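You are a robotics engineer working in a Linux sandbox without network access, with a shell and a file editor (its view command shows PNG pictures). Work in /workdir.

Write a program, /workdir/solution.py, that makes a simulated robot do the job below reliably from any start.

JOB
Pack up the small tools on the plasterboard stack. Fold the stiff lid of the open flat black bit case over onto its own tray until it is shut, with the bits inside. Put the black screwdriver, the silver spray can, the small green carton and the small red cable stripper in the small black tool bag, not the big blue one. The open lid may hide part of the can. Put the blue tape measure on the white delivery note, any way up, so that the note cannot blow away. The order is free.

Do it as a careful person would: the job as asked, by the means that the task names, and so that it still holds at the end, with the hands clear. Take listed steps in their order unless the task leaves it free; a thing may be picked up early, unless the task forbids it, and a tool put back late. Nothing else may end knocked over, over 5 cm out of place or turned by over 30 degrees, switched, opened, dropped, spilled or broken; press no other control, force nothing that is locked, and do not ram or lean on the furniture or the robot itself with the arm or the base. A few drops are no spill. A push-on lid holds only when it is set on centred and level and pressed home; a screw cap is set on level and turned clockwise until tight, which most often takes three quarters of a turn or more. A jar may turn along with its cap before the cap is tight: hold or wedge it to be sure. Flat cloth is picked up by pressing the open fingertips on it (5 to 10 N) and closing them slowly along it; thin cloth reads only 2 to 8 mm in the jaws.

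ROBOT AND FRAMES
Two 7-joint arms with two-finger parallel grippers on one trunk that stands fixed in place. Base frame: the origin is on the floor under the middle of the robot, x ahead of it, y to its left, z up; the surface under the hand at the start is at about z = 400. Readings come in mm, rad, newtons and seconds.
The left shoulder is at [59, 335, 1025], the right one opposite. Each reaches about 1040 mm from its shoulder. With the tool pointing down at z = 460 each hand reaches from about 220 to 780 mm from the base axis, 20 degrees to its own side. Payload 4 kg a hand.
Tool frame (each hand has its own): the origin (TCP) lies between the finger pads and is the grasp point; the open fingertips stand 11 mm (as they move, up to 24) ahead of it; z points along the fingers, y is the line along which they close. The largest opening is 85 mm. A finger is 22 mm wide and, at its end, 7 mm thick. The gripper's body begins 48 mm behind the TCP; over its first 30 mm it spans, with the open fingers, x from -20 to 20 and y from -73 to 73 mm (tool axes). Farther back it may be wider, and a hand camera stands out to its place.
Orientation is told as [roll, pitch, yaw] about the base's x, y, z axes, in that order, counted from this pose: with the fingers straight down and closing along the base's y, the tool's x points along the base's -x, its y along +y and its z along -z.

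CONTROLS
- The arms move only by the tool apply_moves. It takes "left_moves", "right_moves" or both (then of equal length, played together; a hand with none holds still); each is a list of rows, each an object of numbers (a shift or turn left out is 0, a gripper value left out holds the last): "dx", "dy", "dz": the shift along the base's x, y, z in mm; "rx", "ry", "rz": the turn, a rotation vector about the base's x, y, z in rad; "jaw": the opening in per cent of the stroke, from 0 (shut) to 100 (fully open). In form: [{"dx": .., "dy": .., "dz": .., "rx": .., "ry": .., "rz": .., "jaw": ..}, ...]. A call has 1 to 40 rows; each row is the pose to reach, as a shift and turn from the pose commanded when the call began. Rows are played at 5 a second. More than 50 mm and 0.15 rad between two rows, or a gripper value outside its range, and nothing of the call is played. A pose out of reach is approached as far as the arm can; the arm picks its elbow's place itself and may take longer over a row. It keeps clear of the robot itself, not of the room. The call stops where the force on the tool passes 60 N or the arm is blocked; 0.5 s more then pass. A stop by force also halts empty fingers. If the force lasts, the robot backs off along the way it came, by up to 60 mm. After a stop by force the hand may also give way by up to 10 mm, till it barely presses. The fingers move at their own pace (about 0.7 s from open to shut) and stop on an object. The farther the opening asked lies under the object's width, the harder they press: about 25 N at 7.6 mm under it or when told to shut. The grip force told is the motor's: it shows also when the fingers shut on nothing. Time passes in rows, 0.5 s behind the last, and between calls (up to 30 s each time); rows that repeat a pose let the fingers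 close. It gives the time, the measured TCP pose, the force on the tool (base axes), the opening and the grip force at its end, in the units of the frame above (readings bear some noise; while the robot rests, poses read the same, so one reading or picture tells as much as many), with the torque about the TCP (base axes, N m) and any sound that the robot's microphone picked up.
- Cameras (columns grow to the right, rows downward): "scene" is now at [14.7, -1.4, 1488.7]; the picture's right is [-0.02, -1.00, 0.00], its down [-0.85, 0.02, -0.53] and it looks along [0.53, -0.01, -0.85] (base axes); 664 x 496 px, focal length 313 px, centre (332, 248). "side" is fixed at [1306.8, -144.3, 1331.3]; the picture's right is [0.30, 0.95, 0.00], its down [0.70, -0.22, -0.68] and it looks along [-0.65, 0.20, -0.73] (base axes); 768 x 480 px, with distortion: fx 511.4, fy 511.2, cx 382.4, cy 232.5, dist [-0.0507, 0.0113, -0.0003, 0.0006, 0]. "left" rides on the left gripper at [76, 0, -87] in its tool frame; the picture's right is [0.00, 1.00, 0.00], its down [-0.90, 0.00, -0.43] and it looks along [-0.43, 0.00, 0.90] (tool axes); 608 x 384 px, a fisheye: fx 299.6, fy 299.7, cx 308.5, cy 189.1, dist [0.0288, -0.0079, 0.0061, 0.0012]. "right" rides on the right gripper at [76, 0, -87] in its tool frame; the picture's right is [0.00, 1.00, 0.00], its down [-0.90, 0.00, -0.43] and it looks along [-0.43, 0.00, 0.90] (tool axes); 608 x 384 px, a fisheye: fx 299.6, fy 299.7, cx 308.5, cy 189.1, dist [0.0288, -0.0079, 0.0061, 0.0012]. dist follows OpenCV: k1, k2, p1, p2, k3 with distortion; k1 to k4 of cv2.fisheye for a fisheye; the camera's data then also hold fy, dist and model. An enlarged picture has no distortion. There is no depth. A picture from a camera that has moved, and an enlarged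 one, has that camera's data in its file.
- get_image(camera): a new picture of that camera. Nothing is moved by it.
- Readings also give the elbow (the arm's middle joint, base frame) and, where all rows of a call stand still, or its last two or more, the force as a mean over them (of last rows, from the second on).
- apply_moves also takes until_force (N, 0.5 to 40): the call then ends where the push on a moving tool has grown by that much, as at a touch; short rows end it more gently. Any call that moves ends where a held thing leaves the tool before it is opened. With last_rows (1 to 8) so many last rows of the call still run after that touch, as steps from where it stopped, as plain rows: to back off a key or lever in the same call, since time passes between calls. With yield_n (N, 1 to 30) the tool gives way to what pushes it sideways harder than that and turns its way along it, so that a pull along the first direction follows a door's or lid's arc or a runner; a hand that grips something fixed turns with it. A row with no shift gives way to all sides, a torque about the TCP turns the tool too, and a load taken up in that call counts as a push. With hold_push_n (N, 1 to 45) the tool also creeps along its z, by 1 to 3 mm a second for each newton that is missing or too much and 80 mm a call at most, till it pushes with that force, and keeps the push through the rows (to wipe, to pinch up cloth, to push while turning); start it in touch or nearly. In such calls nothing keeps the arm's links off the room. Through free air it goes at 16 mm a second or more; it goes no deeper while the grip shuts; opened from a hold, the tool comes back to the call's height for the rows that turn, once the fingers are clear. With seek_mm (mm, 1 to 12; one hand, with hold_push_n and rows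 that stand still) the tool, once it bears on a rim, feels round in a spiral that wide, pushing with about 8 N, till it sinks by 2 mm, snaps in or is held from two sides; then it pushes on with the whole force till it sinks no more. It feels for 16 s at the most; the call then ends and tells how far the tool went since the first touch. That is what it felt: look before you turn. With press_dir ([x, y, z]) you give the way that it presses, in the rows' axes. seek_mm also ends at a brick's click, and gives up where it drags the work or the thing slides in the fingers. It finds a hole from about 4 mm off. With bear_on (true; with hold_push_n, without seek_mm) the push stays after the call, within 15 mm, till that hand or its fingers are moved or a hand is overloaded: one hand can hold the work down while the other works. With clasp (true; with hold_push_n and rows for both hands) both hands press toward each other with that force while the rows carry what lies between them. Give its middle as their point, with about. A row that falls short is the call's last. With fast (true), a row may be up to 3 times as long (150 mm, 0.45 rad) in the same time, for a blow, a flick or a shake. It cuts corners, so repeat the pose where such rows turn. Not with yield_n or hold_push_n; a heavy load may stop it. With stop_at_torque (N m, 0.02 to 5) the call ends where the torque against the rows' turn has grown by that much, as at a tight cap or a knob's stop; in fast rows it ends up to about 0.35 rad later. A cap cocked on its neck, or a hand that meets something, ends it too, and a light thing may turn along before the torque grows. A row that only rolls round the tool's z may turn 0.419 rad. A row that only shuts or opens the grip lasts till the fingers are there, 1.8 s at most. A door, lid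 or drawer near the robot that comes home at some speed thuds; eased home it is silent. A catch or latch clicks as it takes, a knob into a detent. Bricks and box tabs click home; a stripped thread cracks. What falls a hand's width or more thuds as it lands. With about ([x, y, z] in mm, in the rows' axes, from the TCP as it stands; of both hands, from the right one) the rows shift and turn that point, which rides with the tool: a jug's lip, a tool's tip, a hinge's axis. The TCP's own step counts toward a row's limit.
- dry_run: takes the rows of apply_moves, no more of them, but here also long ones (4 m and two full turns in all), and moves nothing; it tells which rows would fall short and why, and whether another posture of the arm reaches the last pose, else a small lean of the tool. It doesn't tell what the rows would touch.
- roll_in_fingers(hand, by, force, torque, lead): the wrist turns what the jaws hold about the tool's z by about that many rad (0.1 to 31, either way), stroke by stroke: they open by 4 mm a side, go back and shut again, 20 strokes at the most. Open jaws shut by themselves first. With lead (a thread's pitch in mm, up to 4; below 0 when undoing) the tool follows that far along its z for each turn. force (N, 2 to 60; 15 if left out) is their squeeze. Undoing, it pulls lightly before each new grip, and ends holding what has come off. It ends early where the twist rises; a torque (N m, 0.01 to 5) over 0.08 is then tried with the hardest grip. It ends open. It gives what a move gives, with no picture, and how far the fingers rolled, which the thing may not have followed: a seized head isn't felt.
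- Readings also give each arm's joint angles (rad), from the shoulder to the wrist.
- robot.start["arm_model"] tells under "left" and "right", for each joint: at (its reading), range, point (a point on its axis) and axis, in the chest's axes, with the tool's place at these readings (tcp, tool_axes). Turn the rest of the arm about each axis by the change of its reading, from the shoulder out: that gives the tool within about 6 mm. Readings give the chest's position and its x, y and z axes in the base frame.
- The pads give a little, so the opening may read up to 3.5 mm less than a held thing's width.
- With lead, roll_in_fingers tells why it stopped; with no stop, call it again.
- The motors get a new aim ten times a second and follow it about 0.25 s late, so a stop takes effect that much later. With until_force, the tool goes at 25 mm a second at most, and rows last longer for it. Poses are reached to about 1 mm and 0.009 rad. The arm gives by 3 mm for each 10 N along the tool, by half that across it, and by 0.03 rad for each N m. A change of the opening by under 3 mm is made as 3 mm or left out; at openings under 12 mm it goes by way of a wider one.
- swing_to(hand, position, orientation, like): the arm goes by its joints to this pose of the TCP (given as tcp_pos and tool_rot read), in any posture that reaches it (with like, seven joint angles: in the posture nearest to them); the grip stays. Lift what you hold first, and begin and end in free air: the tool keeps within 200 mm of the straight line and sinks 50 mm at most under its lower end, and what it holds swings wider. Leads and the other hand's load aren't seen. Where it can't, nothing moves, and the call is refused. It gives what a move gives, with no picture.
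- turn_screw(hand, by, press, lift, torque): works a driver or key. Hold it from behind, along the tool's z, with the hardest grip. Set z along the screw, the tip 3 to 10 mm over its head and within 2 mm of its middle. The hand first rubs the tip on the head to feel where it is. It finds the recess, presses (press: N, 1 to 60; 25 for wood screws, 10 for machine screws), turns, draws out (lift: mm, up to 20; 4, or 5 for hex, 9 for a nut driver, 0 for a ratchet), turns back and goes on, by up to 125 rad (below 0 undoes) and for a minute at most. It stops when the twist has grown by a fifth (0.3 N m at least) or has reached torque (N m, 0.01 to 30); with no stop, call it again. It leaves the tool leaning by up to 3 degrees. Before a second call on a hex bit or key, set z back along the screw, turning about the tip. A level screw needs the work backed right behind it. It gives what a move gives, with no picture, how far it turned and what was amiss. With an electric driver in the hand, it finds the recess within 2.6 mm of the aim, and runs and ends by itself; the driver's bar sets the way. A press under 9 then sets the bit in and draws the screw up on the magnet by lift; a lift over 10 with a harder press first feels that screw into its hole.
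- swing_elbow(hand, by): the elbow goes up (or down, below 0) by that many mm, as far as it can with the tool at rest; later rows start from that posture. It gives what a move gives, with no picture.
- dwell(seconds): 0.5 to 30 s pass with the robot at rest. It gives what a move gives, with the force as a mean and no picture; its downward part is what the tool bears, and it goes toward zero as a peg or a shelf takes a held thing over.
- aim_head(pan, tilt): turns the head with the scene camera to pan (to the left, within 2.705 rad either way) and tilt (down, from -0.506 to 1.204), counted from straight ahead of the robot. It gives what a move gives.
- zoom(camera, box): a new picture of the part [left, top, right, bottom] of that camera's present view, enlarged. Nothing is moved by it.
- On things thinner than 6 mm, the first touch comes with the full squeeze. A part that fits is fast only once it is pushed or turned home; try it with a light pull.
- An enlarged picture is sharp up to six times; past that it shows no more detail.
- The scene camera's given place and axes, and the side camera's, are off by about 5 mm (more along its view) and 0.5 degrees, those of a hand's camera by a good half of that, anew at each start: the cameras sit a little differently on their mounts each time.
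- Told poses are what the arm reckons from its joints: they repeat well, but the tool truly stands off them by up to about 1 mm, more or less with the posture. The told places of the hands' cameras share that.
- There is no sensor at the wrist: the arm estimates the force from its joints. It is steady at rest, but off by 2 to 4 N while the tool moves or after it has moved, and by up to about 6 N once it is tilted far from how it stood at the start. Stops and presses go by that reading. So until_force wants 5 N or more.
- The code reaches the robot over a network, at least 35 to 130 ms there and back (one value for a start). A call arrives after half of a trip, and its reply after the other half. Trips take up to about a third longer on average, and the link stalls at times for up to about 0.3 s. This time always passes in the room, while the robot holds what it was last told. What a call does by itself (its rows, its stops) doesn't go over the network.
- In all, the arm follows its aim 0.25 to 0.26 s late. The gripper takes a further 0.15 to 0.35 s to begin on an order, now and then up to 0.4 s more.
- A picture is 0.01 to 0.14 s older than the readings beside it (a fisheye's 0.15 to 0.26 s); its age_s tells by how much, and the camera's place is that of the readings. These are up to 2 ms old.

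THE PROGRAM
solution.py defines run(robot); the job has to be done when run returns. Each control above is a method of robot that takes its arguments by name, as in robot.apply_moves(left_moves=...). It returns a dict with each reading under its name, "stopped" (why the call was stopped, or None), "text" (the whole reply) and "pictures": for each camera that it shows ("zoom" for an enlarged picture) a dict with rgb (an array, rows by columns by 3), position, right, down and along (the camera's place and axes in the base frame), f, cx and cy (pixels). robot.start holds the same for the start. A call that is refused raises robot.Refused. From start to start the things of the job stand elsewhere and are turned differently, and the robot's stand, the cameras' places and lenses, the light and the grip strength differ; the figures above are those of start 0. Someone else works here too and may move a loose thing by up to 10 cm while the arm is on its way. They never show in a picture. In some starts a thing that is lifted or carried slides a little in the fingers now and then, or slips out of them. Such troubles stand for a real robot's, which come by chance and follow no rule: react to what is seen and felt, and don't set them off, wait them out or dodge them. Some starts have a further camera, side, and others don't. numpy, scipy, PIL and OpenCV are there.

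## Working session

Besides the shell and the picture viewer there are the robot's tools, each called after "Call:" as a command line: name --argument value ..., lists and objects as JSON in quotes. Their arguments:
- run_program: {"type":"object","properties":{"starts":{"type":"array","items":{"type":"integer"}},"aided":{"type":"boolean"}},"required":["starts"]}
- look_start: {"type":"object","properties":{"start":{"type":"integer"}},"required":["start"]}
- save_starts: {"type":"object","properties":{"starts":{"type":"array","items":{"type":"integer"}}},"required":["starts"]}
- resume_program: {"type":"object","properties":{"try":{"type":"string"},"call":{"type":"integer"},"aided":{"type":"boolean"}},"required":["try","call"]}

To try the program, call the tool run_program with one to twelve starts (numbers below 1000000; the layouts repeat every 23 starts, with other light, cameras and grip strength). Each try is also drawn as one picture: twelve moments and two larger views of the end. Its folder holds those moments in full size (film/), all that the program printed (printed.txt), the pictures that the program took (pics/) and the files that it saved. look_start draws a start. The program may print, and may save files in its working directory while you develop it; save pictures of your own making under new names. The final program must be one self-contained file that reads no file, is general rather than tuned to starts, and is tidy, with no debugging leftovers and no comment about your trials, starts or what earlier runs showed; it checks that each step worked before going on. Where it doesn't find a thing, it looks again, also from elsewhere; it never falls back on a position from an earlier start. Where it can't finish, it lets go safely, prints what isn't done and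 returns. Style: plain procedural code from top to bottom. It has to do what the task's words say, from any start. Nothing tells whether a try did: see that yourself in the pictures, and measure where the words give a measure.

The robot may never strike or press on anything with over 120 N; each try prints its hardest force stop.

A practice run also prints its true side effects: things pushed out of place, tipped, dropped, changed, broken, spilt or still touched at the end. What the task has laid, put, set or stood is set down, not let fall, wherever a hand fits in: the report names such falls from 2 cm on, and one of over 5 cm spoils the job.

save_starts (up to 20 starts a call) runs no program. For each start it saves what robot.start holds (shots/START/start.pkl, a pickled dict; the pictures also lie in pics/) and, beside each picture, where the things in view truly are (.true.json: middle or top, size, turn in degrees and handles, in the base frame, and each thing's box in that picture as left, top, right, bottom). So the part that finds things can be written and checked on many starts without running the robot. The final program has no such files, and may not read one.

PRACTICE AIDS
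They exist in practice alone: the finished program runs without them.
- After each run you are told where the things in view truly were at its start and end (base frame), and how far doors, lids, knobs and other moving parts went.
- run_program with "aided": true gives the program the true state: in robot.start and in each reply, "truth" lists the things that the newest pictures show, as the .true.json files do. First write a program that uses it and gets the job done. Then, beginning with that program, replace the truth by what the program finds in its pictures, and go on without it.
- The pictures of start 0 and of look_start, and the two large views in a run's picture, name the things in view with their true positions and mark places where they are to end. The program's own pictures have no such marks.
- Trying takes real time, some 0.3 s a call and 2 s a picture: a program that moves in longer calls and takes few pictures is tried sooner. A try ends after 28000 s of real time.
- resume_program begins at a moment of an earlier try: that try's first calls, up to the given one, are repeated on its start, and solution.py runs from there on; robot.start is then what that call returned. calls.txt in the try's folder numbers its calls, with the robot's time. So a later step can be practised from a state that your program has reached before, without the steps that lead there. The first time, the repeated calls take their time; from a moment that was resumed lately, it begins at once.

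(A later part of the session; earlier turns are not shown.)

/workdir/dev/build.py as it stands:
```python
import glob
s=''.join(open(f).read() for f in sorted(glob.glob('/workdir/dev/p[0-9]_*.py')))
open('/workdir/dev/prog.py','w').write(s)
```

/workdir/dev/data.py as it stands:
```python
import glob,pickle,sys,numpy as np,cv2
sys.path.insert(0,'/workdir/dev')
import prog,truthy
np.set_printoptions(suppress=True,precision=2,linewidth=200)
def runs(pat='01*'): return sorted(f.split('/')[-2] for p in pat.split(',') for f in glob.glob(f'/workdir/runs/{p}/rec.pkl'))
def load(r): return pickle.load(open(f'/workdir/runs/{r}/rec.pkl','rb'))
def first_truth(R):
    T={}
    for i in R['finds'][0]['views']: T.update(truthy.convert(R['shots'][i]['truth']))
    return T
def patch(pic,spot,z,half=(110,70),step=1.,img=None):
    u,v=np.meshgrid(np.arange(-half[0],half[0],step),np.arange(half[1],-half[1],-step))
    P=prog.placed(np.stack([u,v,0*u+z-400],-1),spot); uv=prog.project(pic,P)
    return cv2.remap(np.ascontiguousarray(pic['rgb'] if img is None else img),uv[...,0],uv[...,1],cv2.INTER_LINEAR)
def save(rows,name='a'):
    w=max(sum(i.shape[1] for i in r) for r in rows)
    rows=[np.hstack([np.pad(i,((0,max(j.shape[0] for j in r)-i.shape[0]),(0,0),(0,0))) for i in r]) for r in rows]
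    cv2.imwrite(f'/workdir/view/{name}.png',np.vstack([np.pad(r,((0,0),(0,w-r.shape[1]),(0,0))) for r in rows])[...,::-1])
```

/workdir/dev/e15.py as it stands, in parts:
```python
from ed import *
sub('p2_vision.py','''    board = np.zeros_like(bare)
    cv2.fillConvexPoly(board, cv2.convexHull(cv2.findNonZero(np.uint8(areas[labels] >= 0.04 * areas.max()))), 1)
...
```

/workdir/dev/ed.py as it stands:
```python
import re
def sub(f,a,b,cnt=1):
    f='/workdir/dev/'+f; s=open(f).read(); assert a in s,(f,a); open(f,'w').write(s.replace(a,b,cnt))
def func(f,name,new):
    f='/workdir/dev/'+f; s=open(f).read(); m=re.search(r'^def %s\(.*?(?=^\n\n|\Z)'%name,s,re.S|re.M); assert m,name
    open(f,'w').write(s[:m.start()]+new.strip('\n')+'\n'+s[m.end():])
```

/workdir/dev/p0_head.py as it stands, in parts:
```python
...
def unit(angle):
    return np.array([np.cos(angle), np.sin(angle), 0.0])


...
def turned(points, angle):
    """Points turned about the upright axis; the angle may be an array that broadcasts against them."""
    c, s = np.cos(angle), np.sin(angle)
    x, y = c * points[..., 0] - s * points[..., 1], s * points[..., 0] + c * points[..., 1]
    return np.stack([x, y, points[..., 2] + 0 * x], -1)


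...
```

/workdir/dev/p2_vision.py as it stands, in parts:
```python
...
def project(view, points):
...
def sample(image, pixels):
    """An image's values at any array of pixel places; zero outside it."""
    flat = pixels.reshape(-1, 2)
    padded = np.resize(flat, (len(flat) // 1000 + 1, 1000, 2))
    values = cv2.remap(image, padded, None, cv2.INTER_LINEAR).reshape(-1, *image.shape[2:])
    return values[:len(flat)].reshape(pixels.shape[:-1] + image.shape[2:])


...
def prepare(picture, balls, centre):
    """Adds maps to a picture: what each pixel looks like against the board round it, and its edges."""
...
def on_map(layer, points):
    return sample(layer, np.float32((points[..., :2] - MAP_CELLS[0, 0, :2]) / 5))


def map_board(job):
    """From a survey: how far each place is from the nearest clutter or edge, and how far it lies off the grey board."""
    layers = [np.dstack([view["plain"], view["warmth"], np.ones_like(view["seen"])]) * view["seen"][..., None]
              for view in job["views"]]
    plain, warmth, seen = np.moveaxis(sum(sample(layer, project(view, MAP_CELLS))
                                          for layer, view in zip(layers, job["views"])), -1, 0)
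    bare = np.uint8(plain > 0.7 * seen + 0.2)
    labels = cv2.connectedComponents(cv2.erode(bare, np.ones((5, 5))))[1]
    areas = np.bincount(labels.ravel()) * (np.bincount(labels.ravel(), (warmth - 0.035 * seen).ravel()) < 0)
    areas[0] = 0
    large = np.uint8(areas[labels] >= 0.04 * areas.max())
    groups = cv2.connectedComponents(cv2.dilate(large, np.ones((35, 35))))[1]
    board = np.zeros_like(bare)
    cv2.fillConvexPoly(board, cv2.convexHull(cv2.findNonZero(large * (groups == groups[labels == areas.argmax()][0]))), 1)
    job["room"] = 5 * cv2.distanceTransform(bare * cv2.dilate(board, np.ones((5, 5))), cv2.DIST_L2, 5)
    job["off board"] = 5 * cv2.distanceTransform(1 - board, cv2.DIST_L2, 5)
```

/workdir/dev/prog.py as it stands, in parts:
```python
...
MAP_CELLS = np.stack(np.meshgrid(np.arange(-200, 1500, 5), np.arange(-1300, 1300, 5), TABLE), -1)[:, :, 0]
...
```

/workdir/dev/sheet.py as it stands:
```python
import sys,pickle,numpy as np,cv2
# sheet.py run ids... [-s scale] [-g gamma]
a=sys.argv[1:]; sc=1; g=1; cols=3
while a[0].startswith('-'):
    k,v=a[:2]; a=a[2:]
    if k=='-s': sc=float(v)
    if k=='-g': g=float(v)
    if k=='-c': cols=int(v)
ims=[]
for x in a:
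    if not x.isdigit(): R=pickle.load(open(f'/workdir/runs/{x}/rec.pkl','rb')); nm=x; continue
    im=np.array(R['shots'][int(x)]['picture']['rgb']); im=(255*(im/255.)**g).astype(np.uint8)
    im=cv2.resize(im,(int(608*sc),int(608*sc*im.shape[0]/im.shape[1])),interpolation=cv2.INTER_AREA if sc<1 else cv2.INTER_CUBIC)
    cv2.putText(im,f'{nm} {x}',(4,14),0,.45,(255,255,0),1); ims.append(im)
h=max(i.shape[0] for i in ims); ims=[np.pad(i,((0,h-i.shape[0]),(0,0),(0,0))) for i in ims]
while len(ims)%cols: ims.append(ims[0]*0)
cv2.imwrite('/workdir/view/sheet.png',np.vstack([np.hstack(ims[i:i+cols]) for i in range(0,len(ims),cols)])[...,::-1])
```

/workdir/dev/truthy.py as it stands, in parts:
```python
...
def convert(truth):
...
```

View /workdir/view/sheet.png

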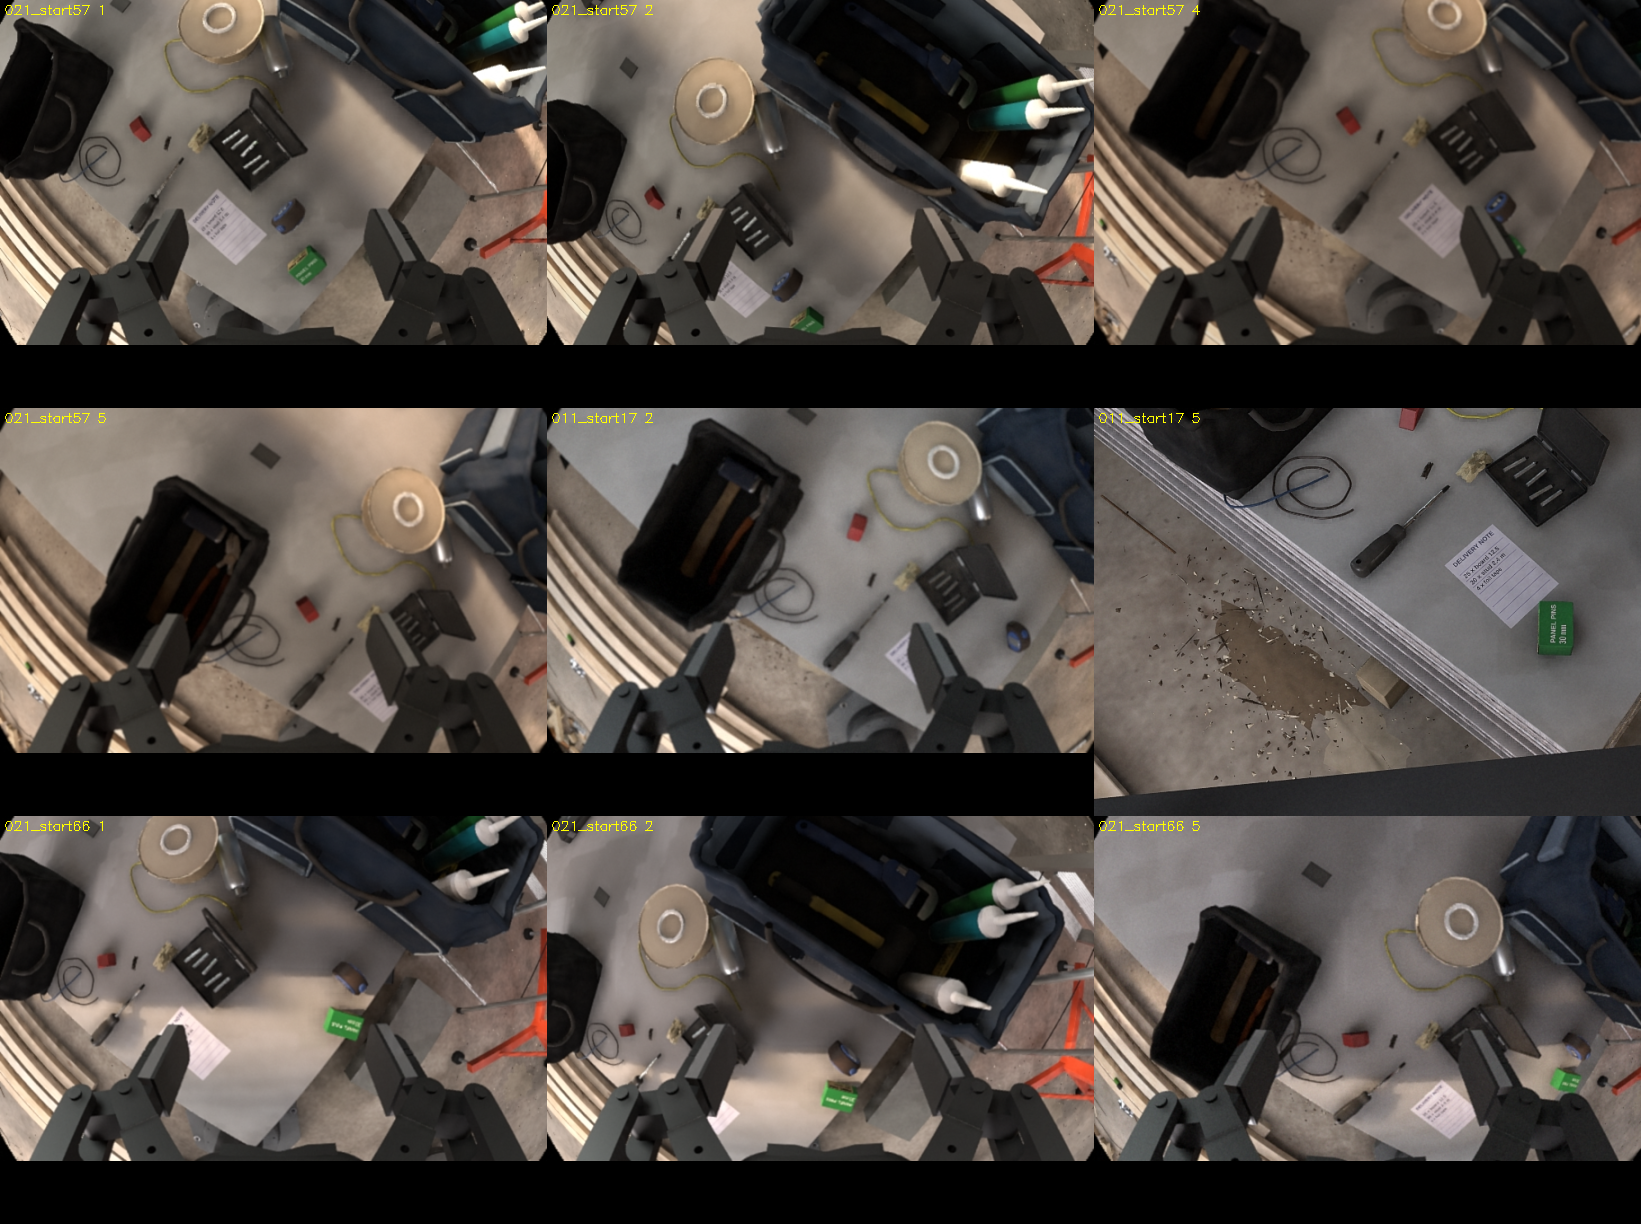

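```bash
cd /workdir/dev; cat k9.py; python3 k9.py '021_start57,021_start62,021_start66,011_start17,021_start58,021_start59,021_start60,021_start61'
```

```text
"off-board value at the true places, all surveys"
from data import *
import multiprocessing as mp,os
cv2.setNumThreads(1)
exec(os.environ.get('X',''),vars(prog))
def one(r):
    R=load(r); out=[]; seen=set()
    for f in R['finds']:
        ids=tuple(i for i in f['views'] if R['shots'][i]['picture'].get('model')=='fisheye')
        if len(ids)<4 or ids in seen: continue
        seen.add(ids)
        job=dict(views=[prog.prepare(R['shots'][i]['picture'],R['shots'][i]['balls'],R['shots'][i]['centre']) for i in ids]); prog.map_board(job)
        T={}
        for i in ids: T.update(truthy.convert(R['shots'][i]['truth']))
        for n,t in T.items(): out.append((float(prog.on_map(job['off board'],t['spot'])),r,ids[0],n,int((job['off board']==0).sum()*25/1e4)))
        if r in sys.argv[2:]:
            im=np.dstack([job['room']>0,job['off board']==0,job['off board']==0]).astype(np.uint8)*np.uint8([255,90,90])
            for t in T.values(): cv2.circle(im,tuple(int(x) for x in (t['spot'][:2]-prog.MAP_CELLS[0,0,:2])/5),3,(0,255,0),-1)
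            cv2.imwrite(f'/tmp/m_{r}_{ids[0]:02}.png',im)
    return out
if __name__=='__main__':
    with mp.Pool(2) as p: O=sum(p.map(one,runs(sys.argv[1]),1),[])
    for o in sorted(O)[::-1][:14]: print(o)
    print(len(O),np.percentile([o[4] for o in O],[0,5,50,95,100]))
    F=sorted(glob.glob('/tmp/m_*.png'))
    if F: save([[cv2.imread(f)[...,::-1] for f in F]])
(61.77494812011719, '021_start57', 12, 'can', 64)
(61.77494812011719, '021_start57', 0, 'can', 70)
(61.10999298095703, '021_start57', 6, 'can', 70)
(39.64704895019531, '021_start62', 0, 'tape', 89)
(39.184844970703125, '021_start62', 35, 'stripper', 75)
(29.36330223083496, '021_start66', 24, 'carton', 85)
(12.209546089172363, '021_start62', 35, 'screwdriver', 75)
(5.8125, '021_start62', 35, 'bag', 75)
(0.0, '021_start66', 59, 'tape', 86)
(0.0, '021_start66', 59, 'stripper', 86)
(0.0, '021_start66', 59, 'screwdriver', 86)
(0.0, '021_start66', 59, 'note', 86)
(0.0, '021_start66', 59, 'case', 86)
(0.0, '021_start66', 59, 'carton', 86)
256 [ 64.  69.  88. 107. 107.]
```

View /workdir/view/a.png

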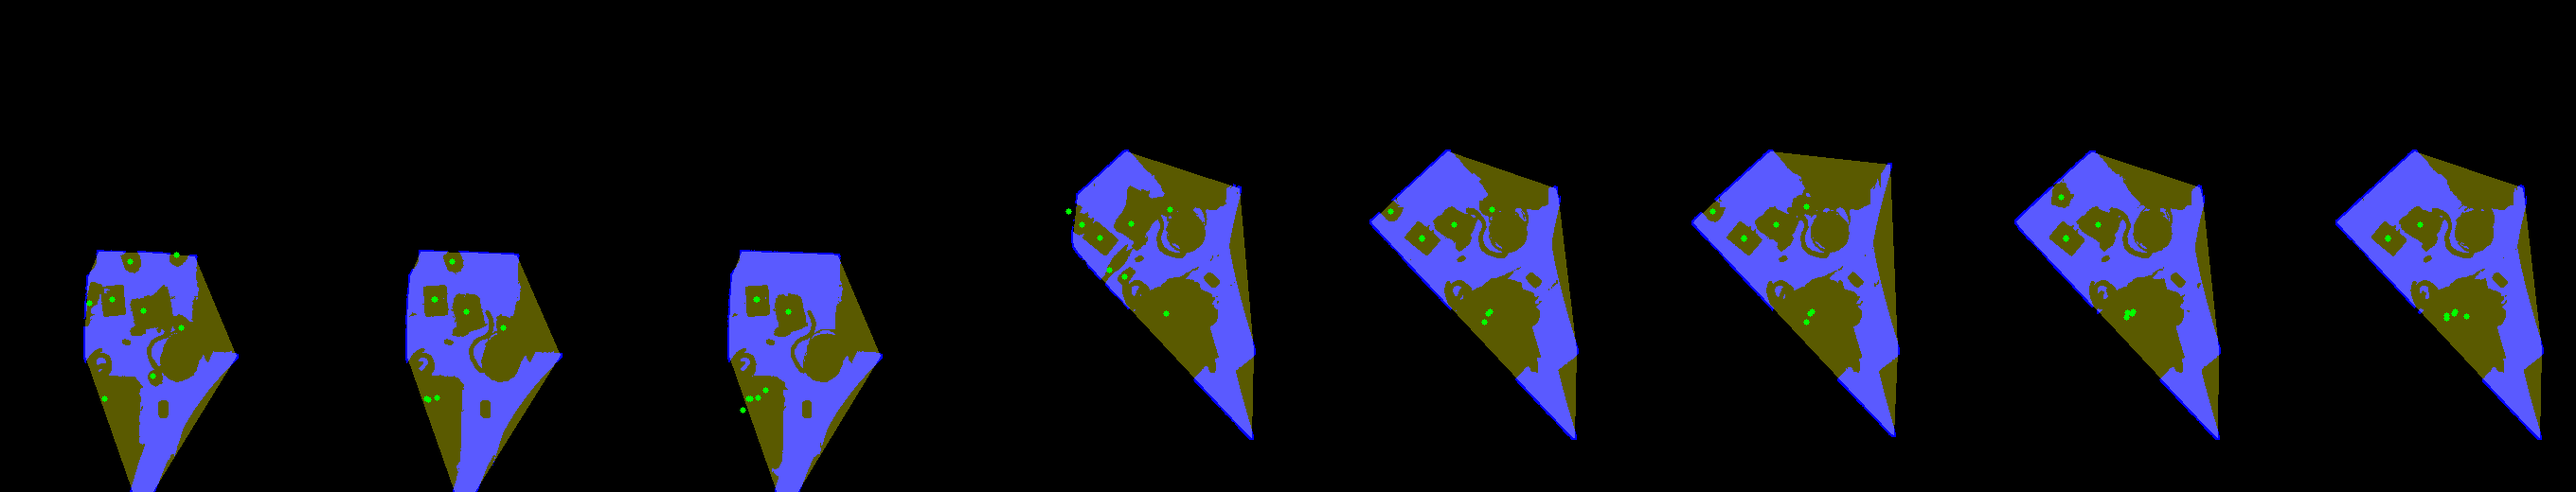

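```bash
cd /workdir/dev; rm /tmp/m_*.png; cat > k11.py <<'EOF'
"top-down mosaics + board maps: k11.py run:first_id ..."
from data import *
import os
exec(os.environ.get('X',''),vars(prog))
rows=[]
for a in sys.argv[1:]:
    r,i0=a.split(':'); R=load(r); ids=range(int(i0),int(i0)+6)
    V=[prog.prepare(R['shots'][i]['picture'],R['shots'][i]['balls'],R['shots'][i]['centre']) for i in ids]
    job=dict(views=V,centre=R['shots'][0]['centre']); prog.map_board(job)
    S=sum(prog.sample(np.dstack([np.float32(v['rgb']),v['plain'],v['warmth'],np.ones_like(v['seen'])])*v['seen'][...,None],prog.project(v,prog.MAP_CELLS)) for v in V)
    S=S[...,:5]/(S[...,5:]+1e-3)
    a=S[...,:3].astype(np.uint8); b=np.dstack([S[...,3]*255]*3).astype(np.uint8); c=cv2.applyColorMap(np.clip(S[...,4]*800+128,0,255).astype(np.uint8),cv2.COLORMAP_JET)[...,::-1]
    im=np.dstack([job['room']>0,job['off board']==0,job['off board']==0]).astype(np.uint8)*np.uint8([255,90,90])
    T={}
    for i in ids: T.update(truthy.convert(R['shots'][i]['truth']))
    for t in T.values(): cv2.circle(im,tuple(int(x) for x in (t['spot'][:2]-prog.MAP_CELLS[0,0,:2])/5),3,(0,255,0),-1)
    rows.append([np.ascontiguousarray(x.transpose(1,0,2)[::-1,::-1][:,40:-40]) for x in (a,b,c,im)])
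save(rows)
EOF
python3 k11.py 021_start57:0 021_start62:0 021_start66:0 021_start66:24
```

```text
(no output)
```

View /workdir/view/a.png

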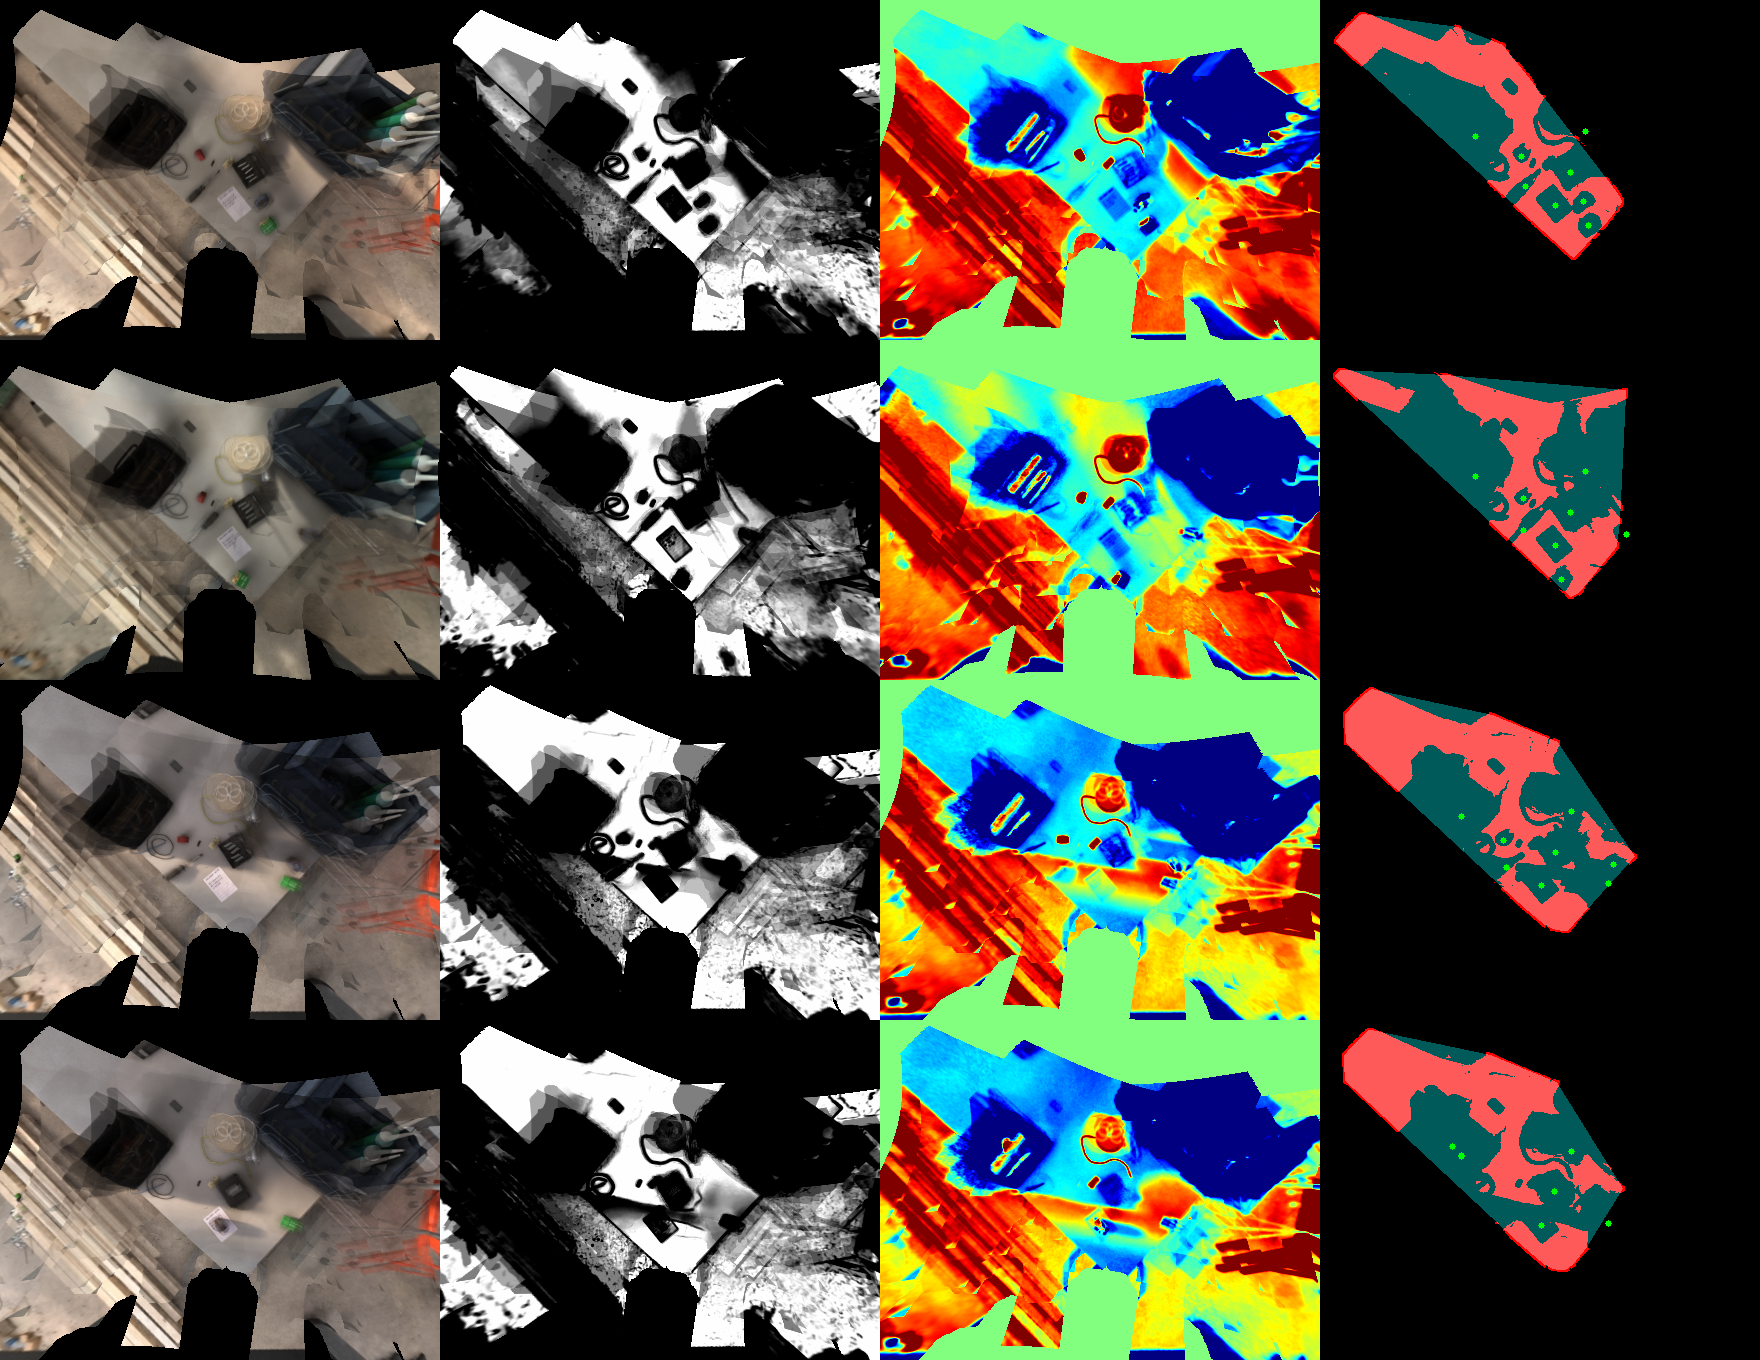

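```bash
cd /workdir/dev; cp p2_vision.py old/p2_021.py; cp p3_plan.py old/p3_021.py; cp p4_task.py old/p4_021.py; cp p0_head.py old/p0_021.py; cat > e16.py <<'EOF'
from ed import *
sub('p2_vision.py','''    board = np.zeros_like(bare)
    cv2.fillConvexPoly(board, cv2.convexHull(cv2.findNonZero(large * (groups == groups[labels == areas.argmax()][0]))), 1)
    job["room"] = 5 * cv2.distanceTransform(bare * cv2.dilate(board, np.ones((5, 5))), cv2.DIST_L2, 5)
    job["off board"] = 5 * cv2.distanceTransform(1 - board, cv2.DIST_L2, 5)
''','''    cells = MAP_CELLS[large * (groups == groups[labels == areas.argmax()][0]) > 0]
    inward = min(np.radians(np.arange(-75, 75, 0.5)), key=lambda angle: ((cells - cells.mean(0)) @ -unit(angle)).max())
    known, places = turned(cells, -inward), turned(MAP_CELLS, -inward)
    beyond = [known[:, 0].min() - places[..., 0], known[:, 1].min() - places[..., 1], places[..., 1] - known[:, 1].max()]
    job["off board"] = np.float32(np.max(beyond, axis=0).clip(0))
    job["room"] = 5 * cv2.distanceTransform(bare * (job["off board"] < 10), cv2.DIST_L2, 5)
''')
EOF
python3 e16.py; python3 build.py
python3 k9.py '01[3-5]*,019*,02*'; python3 k11.py 021_start57:0 021_start62:0 021_start66:24 021_start63:0 020_start48:0 020_start52:0
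```

```text
(39.15299987792969, '021_start62', 35, 'stripper', 184)
(24.09883689880371, '020_start52', 33, 'can', 163)
(12.357683181762695, '021_start62', 35, 'screwdriver', 184)
(4.391315460205078, '021_start62', 35, 'bag', 184)
(0.17432177066802979, '013_start22', 0, 'carton', 171)
(0.11987491697072983, '019_start45', 20, 'carton', 173)
(0.0, '021_start67', 34, 'tape', 149)
(0.0, '021_start67', 34, 'stripper', 149)
(0.0, '021_start67', 34, 'screwdriver', 149)
(0.0, '021_start67', 34, 'note', 149)
(0.0, '021_start67', 34, 'case', 149)
(0.0, '021_start67', 34, 'carton', 149)
(0.0, '021_start67', 34, 'can', 149)
(0.0, '021_start67', 34, 'bag', 149)
1200 [ 87. 149. 164. 177. 184.]
```

View /workdir/view/a.png

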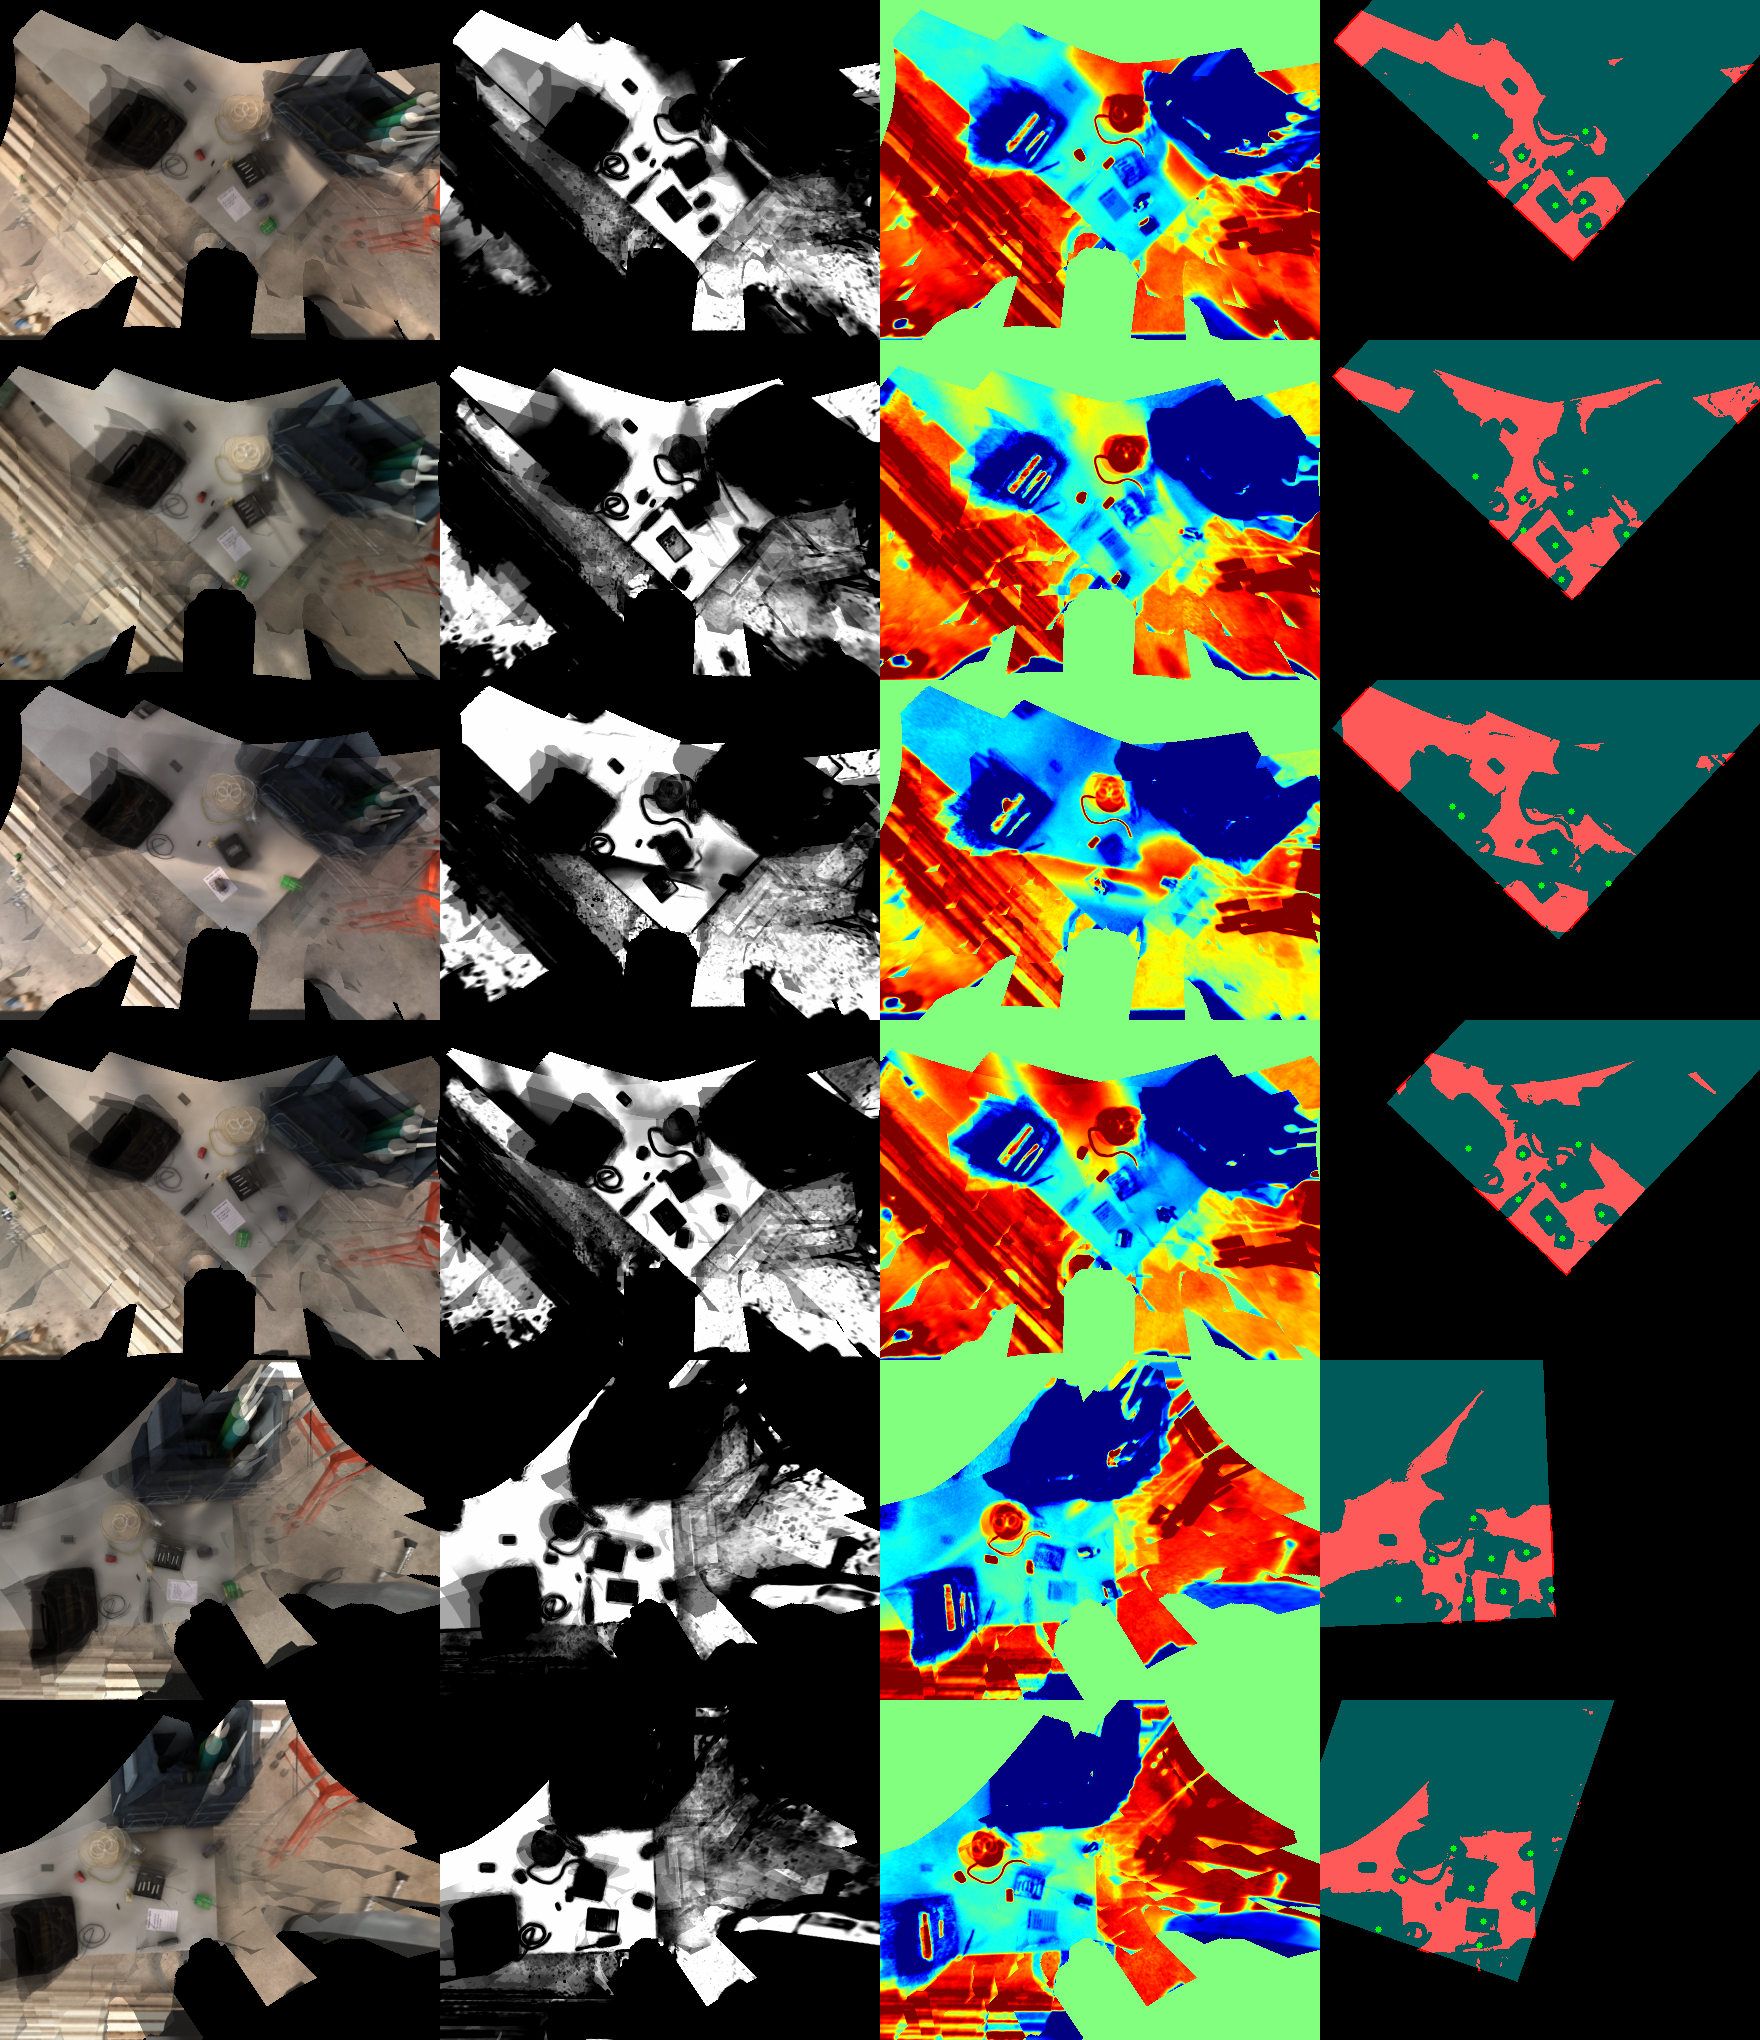

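```bash
cd /workdir/dev; cat > e17.py <<'EOF'
from ed import *
sub('p2_vision.py','''    inward = min(np.radians(np.arange(-75, 75, 0.5)), key=lambda angle: ((cells - cells.mean(0)) @ -unit(angle)).max())
    known, places = turned(cells, -inward), turned(MAP_CELLS, -inward)
    beyond = [known[:, 0].min() - places[..., 0], known[:, 1].min() - places[..., 1], places[..., 1] - known[:, 1].max()]
    job["off board"] = np.float32(np.max(beyond, axis=0).clip(0))
''','''    inward = max(np.radians(np.arange(-75, 75, 0.5)), key=lambda angle: (beyond_edges(cells, cells, angle) > -15).sum())
    job["off board"] = np.float32(beyond_edges(MAP_CELLS, cells, inward).clip(0))
''')
sub('p2_vision.py','''def map_board(job):
''','''def beyond_edges(places, board, inward):
    """How far places lie beyond the near edge and the two sides of a rectangle round the board's points."""
    outward = np.array([unit(inward + turn) for turn in (np.pi / 2, np.pi, -np.pi / 2)]).T
    return (places @ outward - (board @ outward).max(0)).max(-1)


def map_board(job):
''')
EOF
python3 e17.py; python3 build.py
cat > k12.py <<'EOF'
"board map error against the true quadrant (from the bag's true place), all surveys"
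from data import *
import multiprocessing as mp,os,time
cv2.setNumThreads(1)
exec(os.environ.get('X',''),vars(prog))
def one(r):
    R=load(r); out=[]; seen=set(); b=first_truth(R)['bag']['spot']
    a=b[2]-np.radians(6); c,s=np.cos(a),np.sin(a); f=lambda x,y:np.array([b[0]+c*(x-302)-s*(y-707),b[1]+s*(x-302)+c*(y-707),400])
    for g in R['finds']:
        ids=tuple(i for i in g['views'] if R['shots'][i]['picture'].get('model')=='fisheye')
        if len(ids)<6 or ids in seen: continue
        seen.add(ids)
        job=dict(views=[prog.prepare(R['shots'][i]['picture'],R['shots'][i]['balls'],R['shots'][i]['centre']) for i in ids]); t0=time.process_time(); prog.map_board(job)
        out.append((r,ids[0],time.process_time()-t0,[float(prog.on_map(job['off board'],f(*p))) for p in ((50,0),(50,400),(50,800),(300,-250),(700,-250),(1000,-250))]))
    return out
if __name__=='__main__':
    with mp.Pool(2) as p: O=sum(p.map(one,runs(sys.argv[1]),1),[])
    E=np.array([o[3] for o in O]); m=np.median(E,0); print(len(O),m,np.mean([o[2] for o in O])); print(np.percentile(E-m,[0,5,25,75,95,100],axis=0))
    for i in np.argsort(-np.abs(E-m).max(1))[:8]: print(O[i][:2],(E[i]-m).round())
EOF
python3 k12.py '01[3-5]*,019*,02*'
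```

```text
150 [155.93 141.25 126.38 176.01 190.22 200.68] 0.5258882921866666
[[-47.23 -29.06 -12.55 -30.94 -31.19 -42.67]
 [-10.46  -6.65  -7.32  -9.23  -7.73  -9.19]
 [ -2.6   -1.97  -2.13  -2.55  -2.64  -2.63]
 [  2.76   1.84   2.6    3.77   3.75   4.97]
 [  5.55   4.63   5.45   7.53   8.32  12.63]
 [  8.77   7.    11.39  12.02  11.73  21.9 ]]
('013_start2', 0) [-47. -29. -11. -12. -30. -43.]
('020_start48', 0) [-35. -24. -13.  12.   1.  -7.]
('021_start48', 0) [-35. -24. -12.  12.   1.  -7.]
('015_start36', 0) [ -1.  -0.   1. -31. -31. -31.]
('021_start61', 0) [-31. -20.  -8.   7.  -3. -11.]
('021_start63', 0) [ 3.  3.  4. -6. -6. 22.]
('015_start36', 38) [ -3.  -2.  -1. -20. -20. -20.]
('015_start36', 20) [ -3.  -3.  -2. -20. -20. -20.]
```

```bash
cd /workdir/dev; grep "find can" ../runs/021_start66/log.txt | head -12 | cut -c1-200; grep "find can" ../runs/021_start62/log.txt | head -12 | cut -c1-200;  grep "find can" ../runs/021_start63/log.txt | head -12 | cut -c1-200
```

```text
    find can [0, 1, 2, 3, 4, 5] (array([585.6 , 279.49,   3.95]), 0, np.float64(0.15)) true (array([ 843.  , -159.  ,   -2.98]), 0) 4.3s
    find can [24, 25, 26, 27, 28, 29] (array([598.72, 290.11,   3.98]), 0, np.float64(0.1)) true (array([ 843.  , -159.  ,   -2.98]), 0) 2.9s
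       find can [30] (array([622.38, 341.74,   0.84]), 0, np.float64(0.15)) true (array([ 843.  , -159.  ,   -2.98]), 0) 0.6s
       find can [31] (array([615.2 , 339.82,   0.85]), 0, np.float64(0.12)) true (array([ 843.  , -159.  ,   -2.98]), 0) 0.3s
       find can [32] (array([617.58, 335.71,   0.82]), 0, np.float64(0.12)) true (array([ 843.  , -159.  ,   -2.98]), 0) 0.4s
       find can [33] (array([617.97, 336.65,   0.83]), 0, np.float64(0.11)) true (array([ 843.  , -159.  ,   -2.98]), 0) 0.4s
       find can [34] (array([613.24, 331.48,   0.82]), 0, np.float64(0.12)) true (array([ 843.  , -159.  ,   -2.98]), 0) 0.3s
       find can [35] (array([604.68, 322.37,   0.81]), 0, np.float64(0.09)) true (array([ 843.  , -159.  ,   -2.98]), 0) 0.6s
       find can [36] (array([614.96, 333.3 ,   0.82]), 0, np.float64(0.12)) true (array([ 843.  , -159.  ,   -2.98]), 0) 0.4s
       find can [37] (array([612.9 , 331.12,   0.84]), 0, np.float64(0.13)) true (array([ 843.  , -159.  ,   -2.98]), 0) 0.4s
       find can [38] (array([608.62, 324.88,   0.82]), 0, np.float64(0.09)) true (array([ 843.  , -159.  ,   -2.98]), 0) 0.6s
       find can [39] (array([610.62, 334.25,   0.84]), 0, np.float64(0.13)) true (array([ 843.  , -159.  ,   -2.98]), 0) 0.5s
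    find can [0, 1, 2, 3, 4, 5] None true (array([ 843.  , -230.  ,   -2.98]), 0) 4.1s
    find can [29, 30, 31, 32, 33, 34] None true (array([ 843.  , -230.  ,   -2.98]), 0) 4.2s
    find can [29, 30, 31, 32, 33, 34] None true (array([ 843.  , -230.  ,   -2.98]), 0) 4.5s
    find can [35, 36, 37, 38, 39, 40] (array([ 846.92, -219.12,    3.37]), 0, np.float64(0.17)) true (array([ 843.  , -230.  ,   -2.98]), 0) 2.9s
       find can [41] (array([ 841.08, -224.92,    3.38]), 0, np.float64(0.23)) true (array([ 843.  , -230.  ,   -2.98]), 0) 0.5s
       find can [42] (array([ 839.35, -228.44,    3.28]), 0, np.float64(0.19)) true (array([ 843.  , -230.  ,   -2.98]), 0) 0.4s
       find can [43] (array([581.16,  84.35,  -3.4 ]), 0, np.float64(0.2)) true (array([582.  ,  84.  ,  -3.42]), 0) 0.4s
       find can [44] (array([583.94,  84.43,   2.88]), 0, np.float64(0.2)) true (array([582.  ,  84.  ,  -3.42]), 0) 0.4s
       find can [45] (array([586.86,  81.77,   2.91]), 0, np.float64(0.17)) true (array([582.  ,  84.  ,  -3.42]), 0) 0.4s
    find can [0, 1, 2, 3, 4, 5] (array([ 884.04, -195.93,    3.26]), 0, np.float64(0.2)) true (array([ 879.  , -195.  ,   -2.98]), 0) 2.2s
    find can [21, 22, 23, 24, 25, 26] (array([ 884.04, -195.93,    3.26]), 0, np.float64(0.18)) true (array([ 879.  , -195.  ,   -2.98]), 0) 2.1s
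       find can [27] (array([ 882.3 , -193.54,    3.31]), 0, np.float64(0.21)) true (array([ 879.  , -195.  ,   -2.98]), 0) 0.4s
       find can [28] (array([ 880.92, -194.28,    3.3 ]), 0, np.float64(0.22)) true (array([ 879.  , -195.  ,   -2.98]), 0) 0.4s
    find can [29, 30, 31, 32, 33, 34] (array([597.2 ,  76.61,   4.47]), 0, np.float64(0.21)) true (array([588.  ,  77.  ,   1.33]), 0) 2.6s
       find can [35] (array([587.31,  71.66,   4.5 ]), 0, np.float64(0.15)) true (array([588.  ,  77.  ,   1.33]), 0) 0.6s
       find can [36] (array([584.4 ,  73.3 ,   4.51]), 0, np.float64(0.14)) true (array([588.  ,  77.  ,   1.33]), 0) 0.5s
```

```bash
cd /workdir/dev; python3 sheet.py -s 0.9 -c 3 021_start66 30 31 021_start62 41 42 43 45 021_start63 28 35 36
```

```text
(no output)
```

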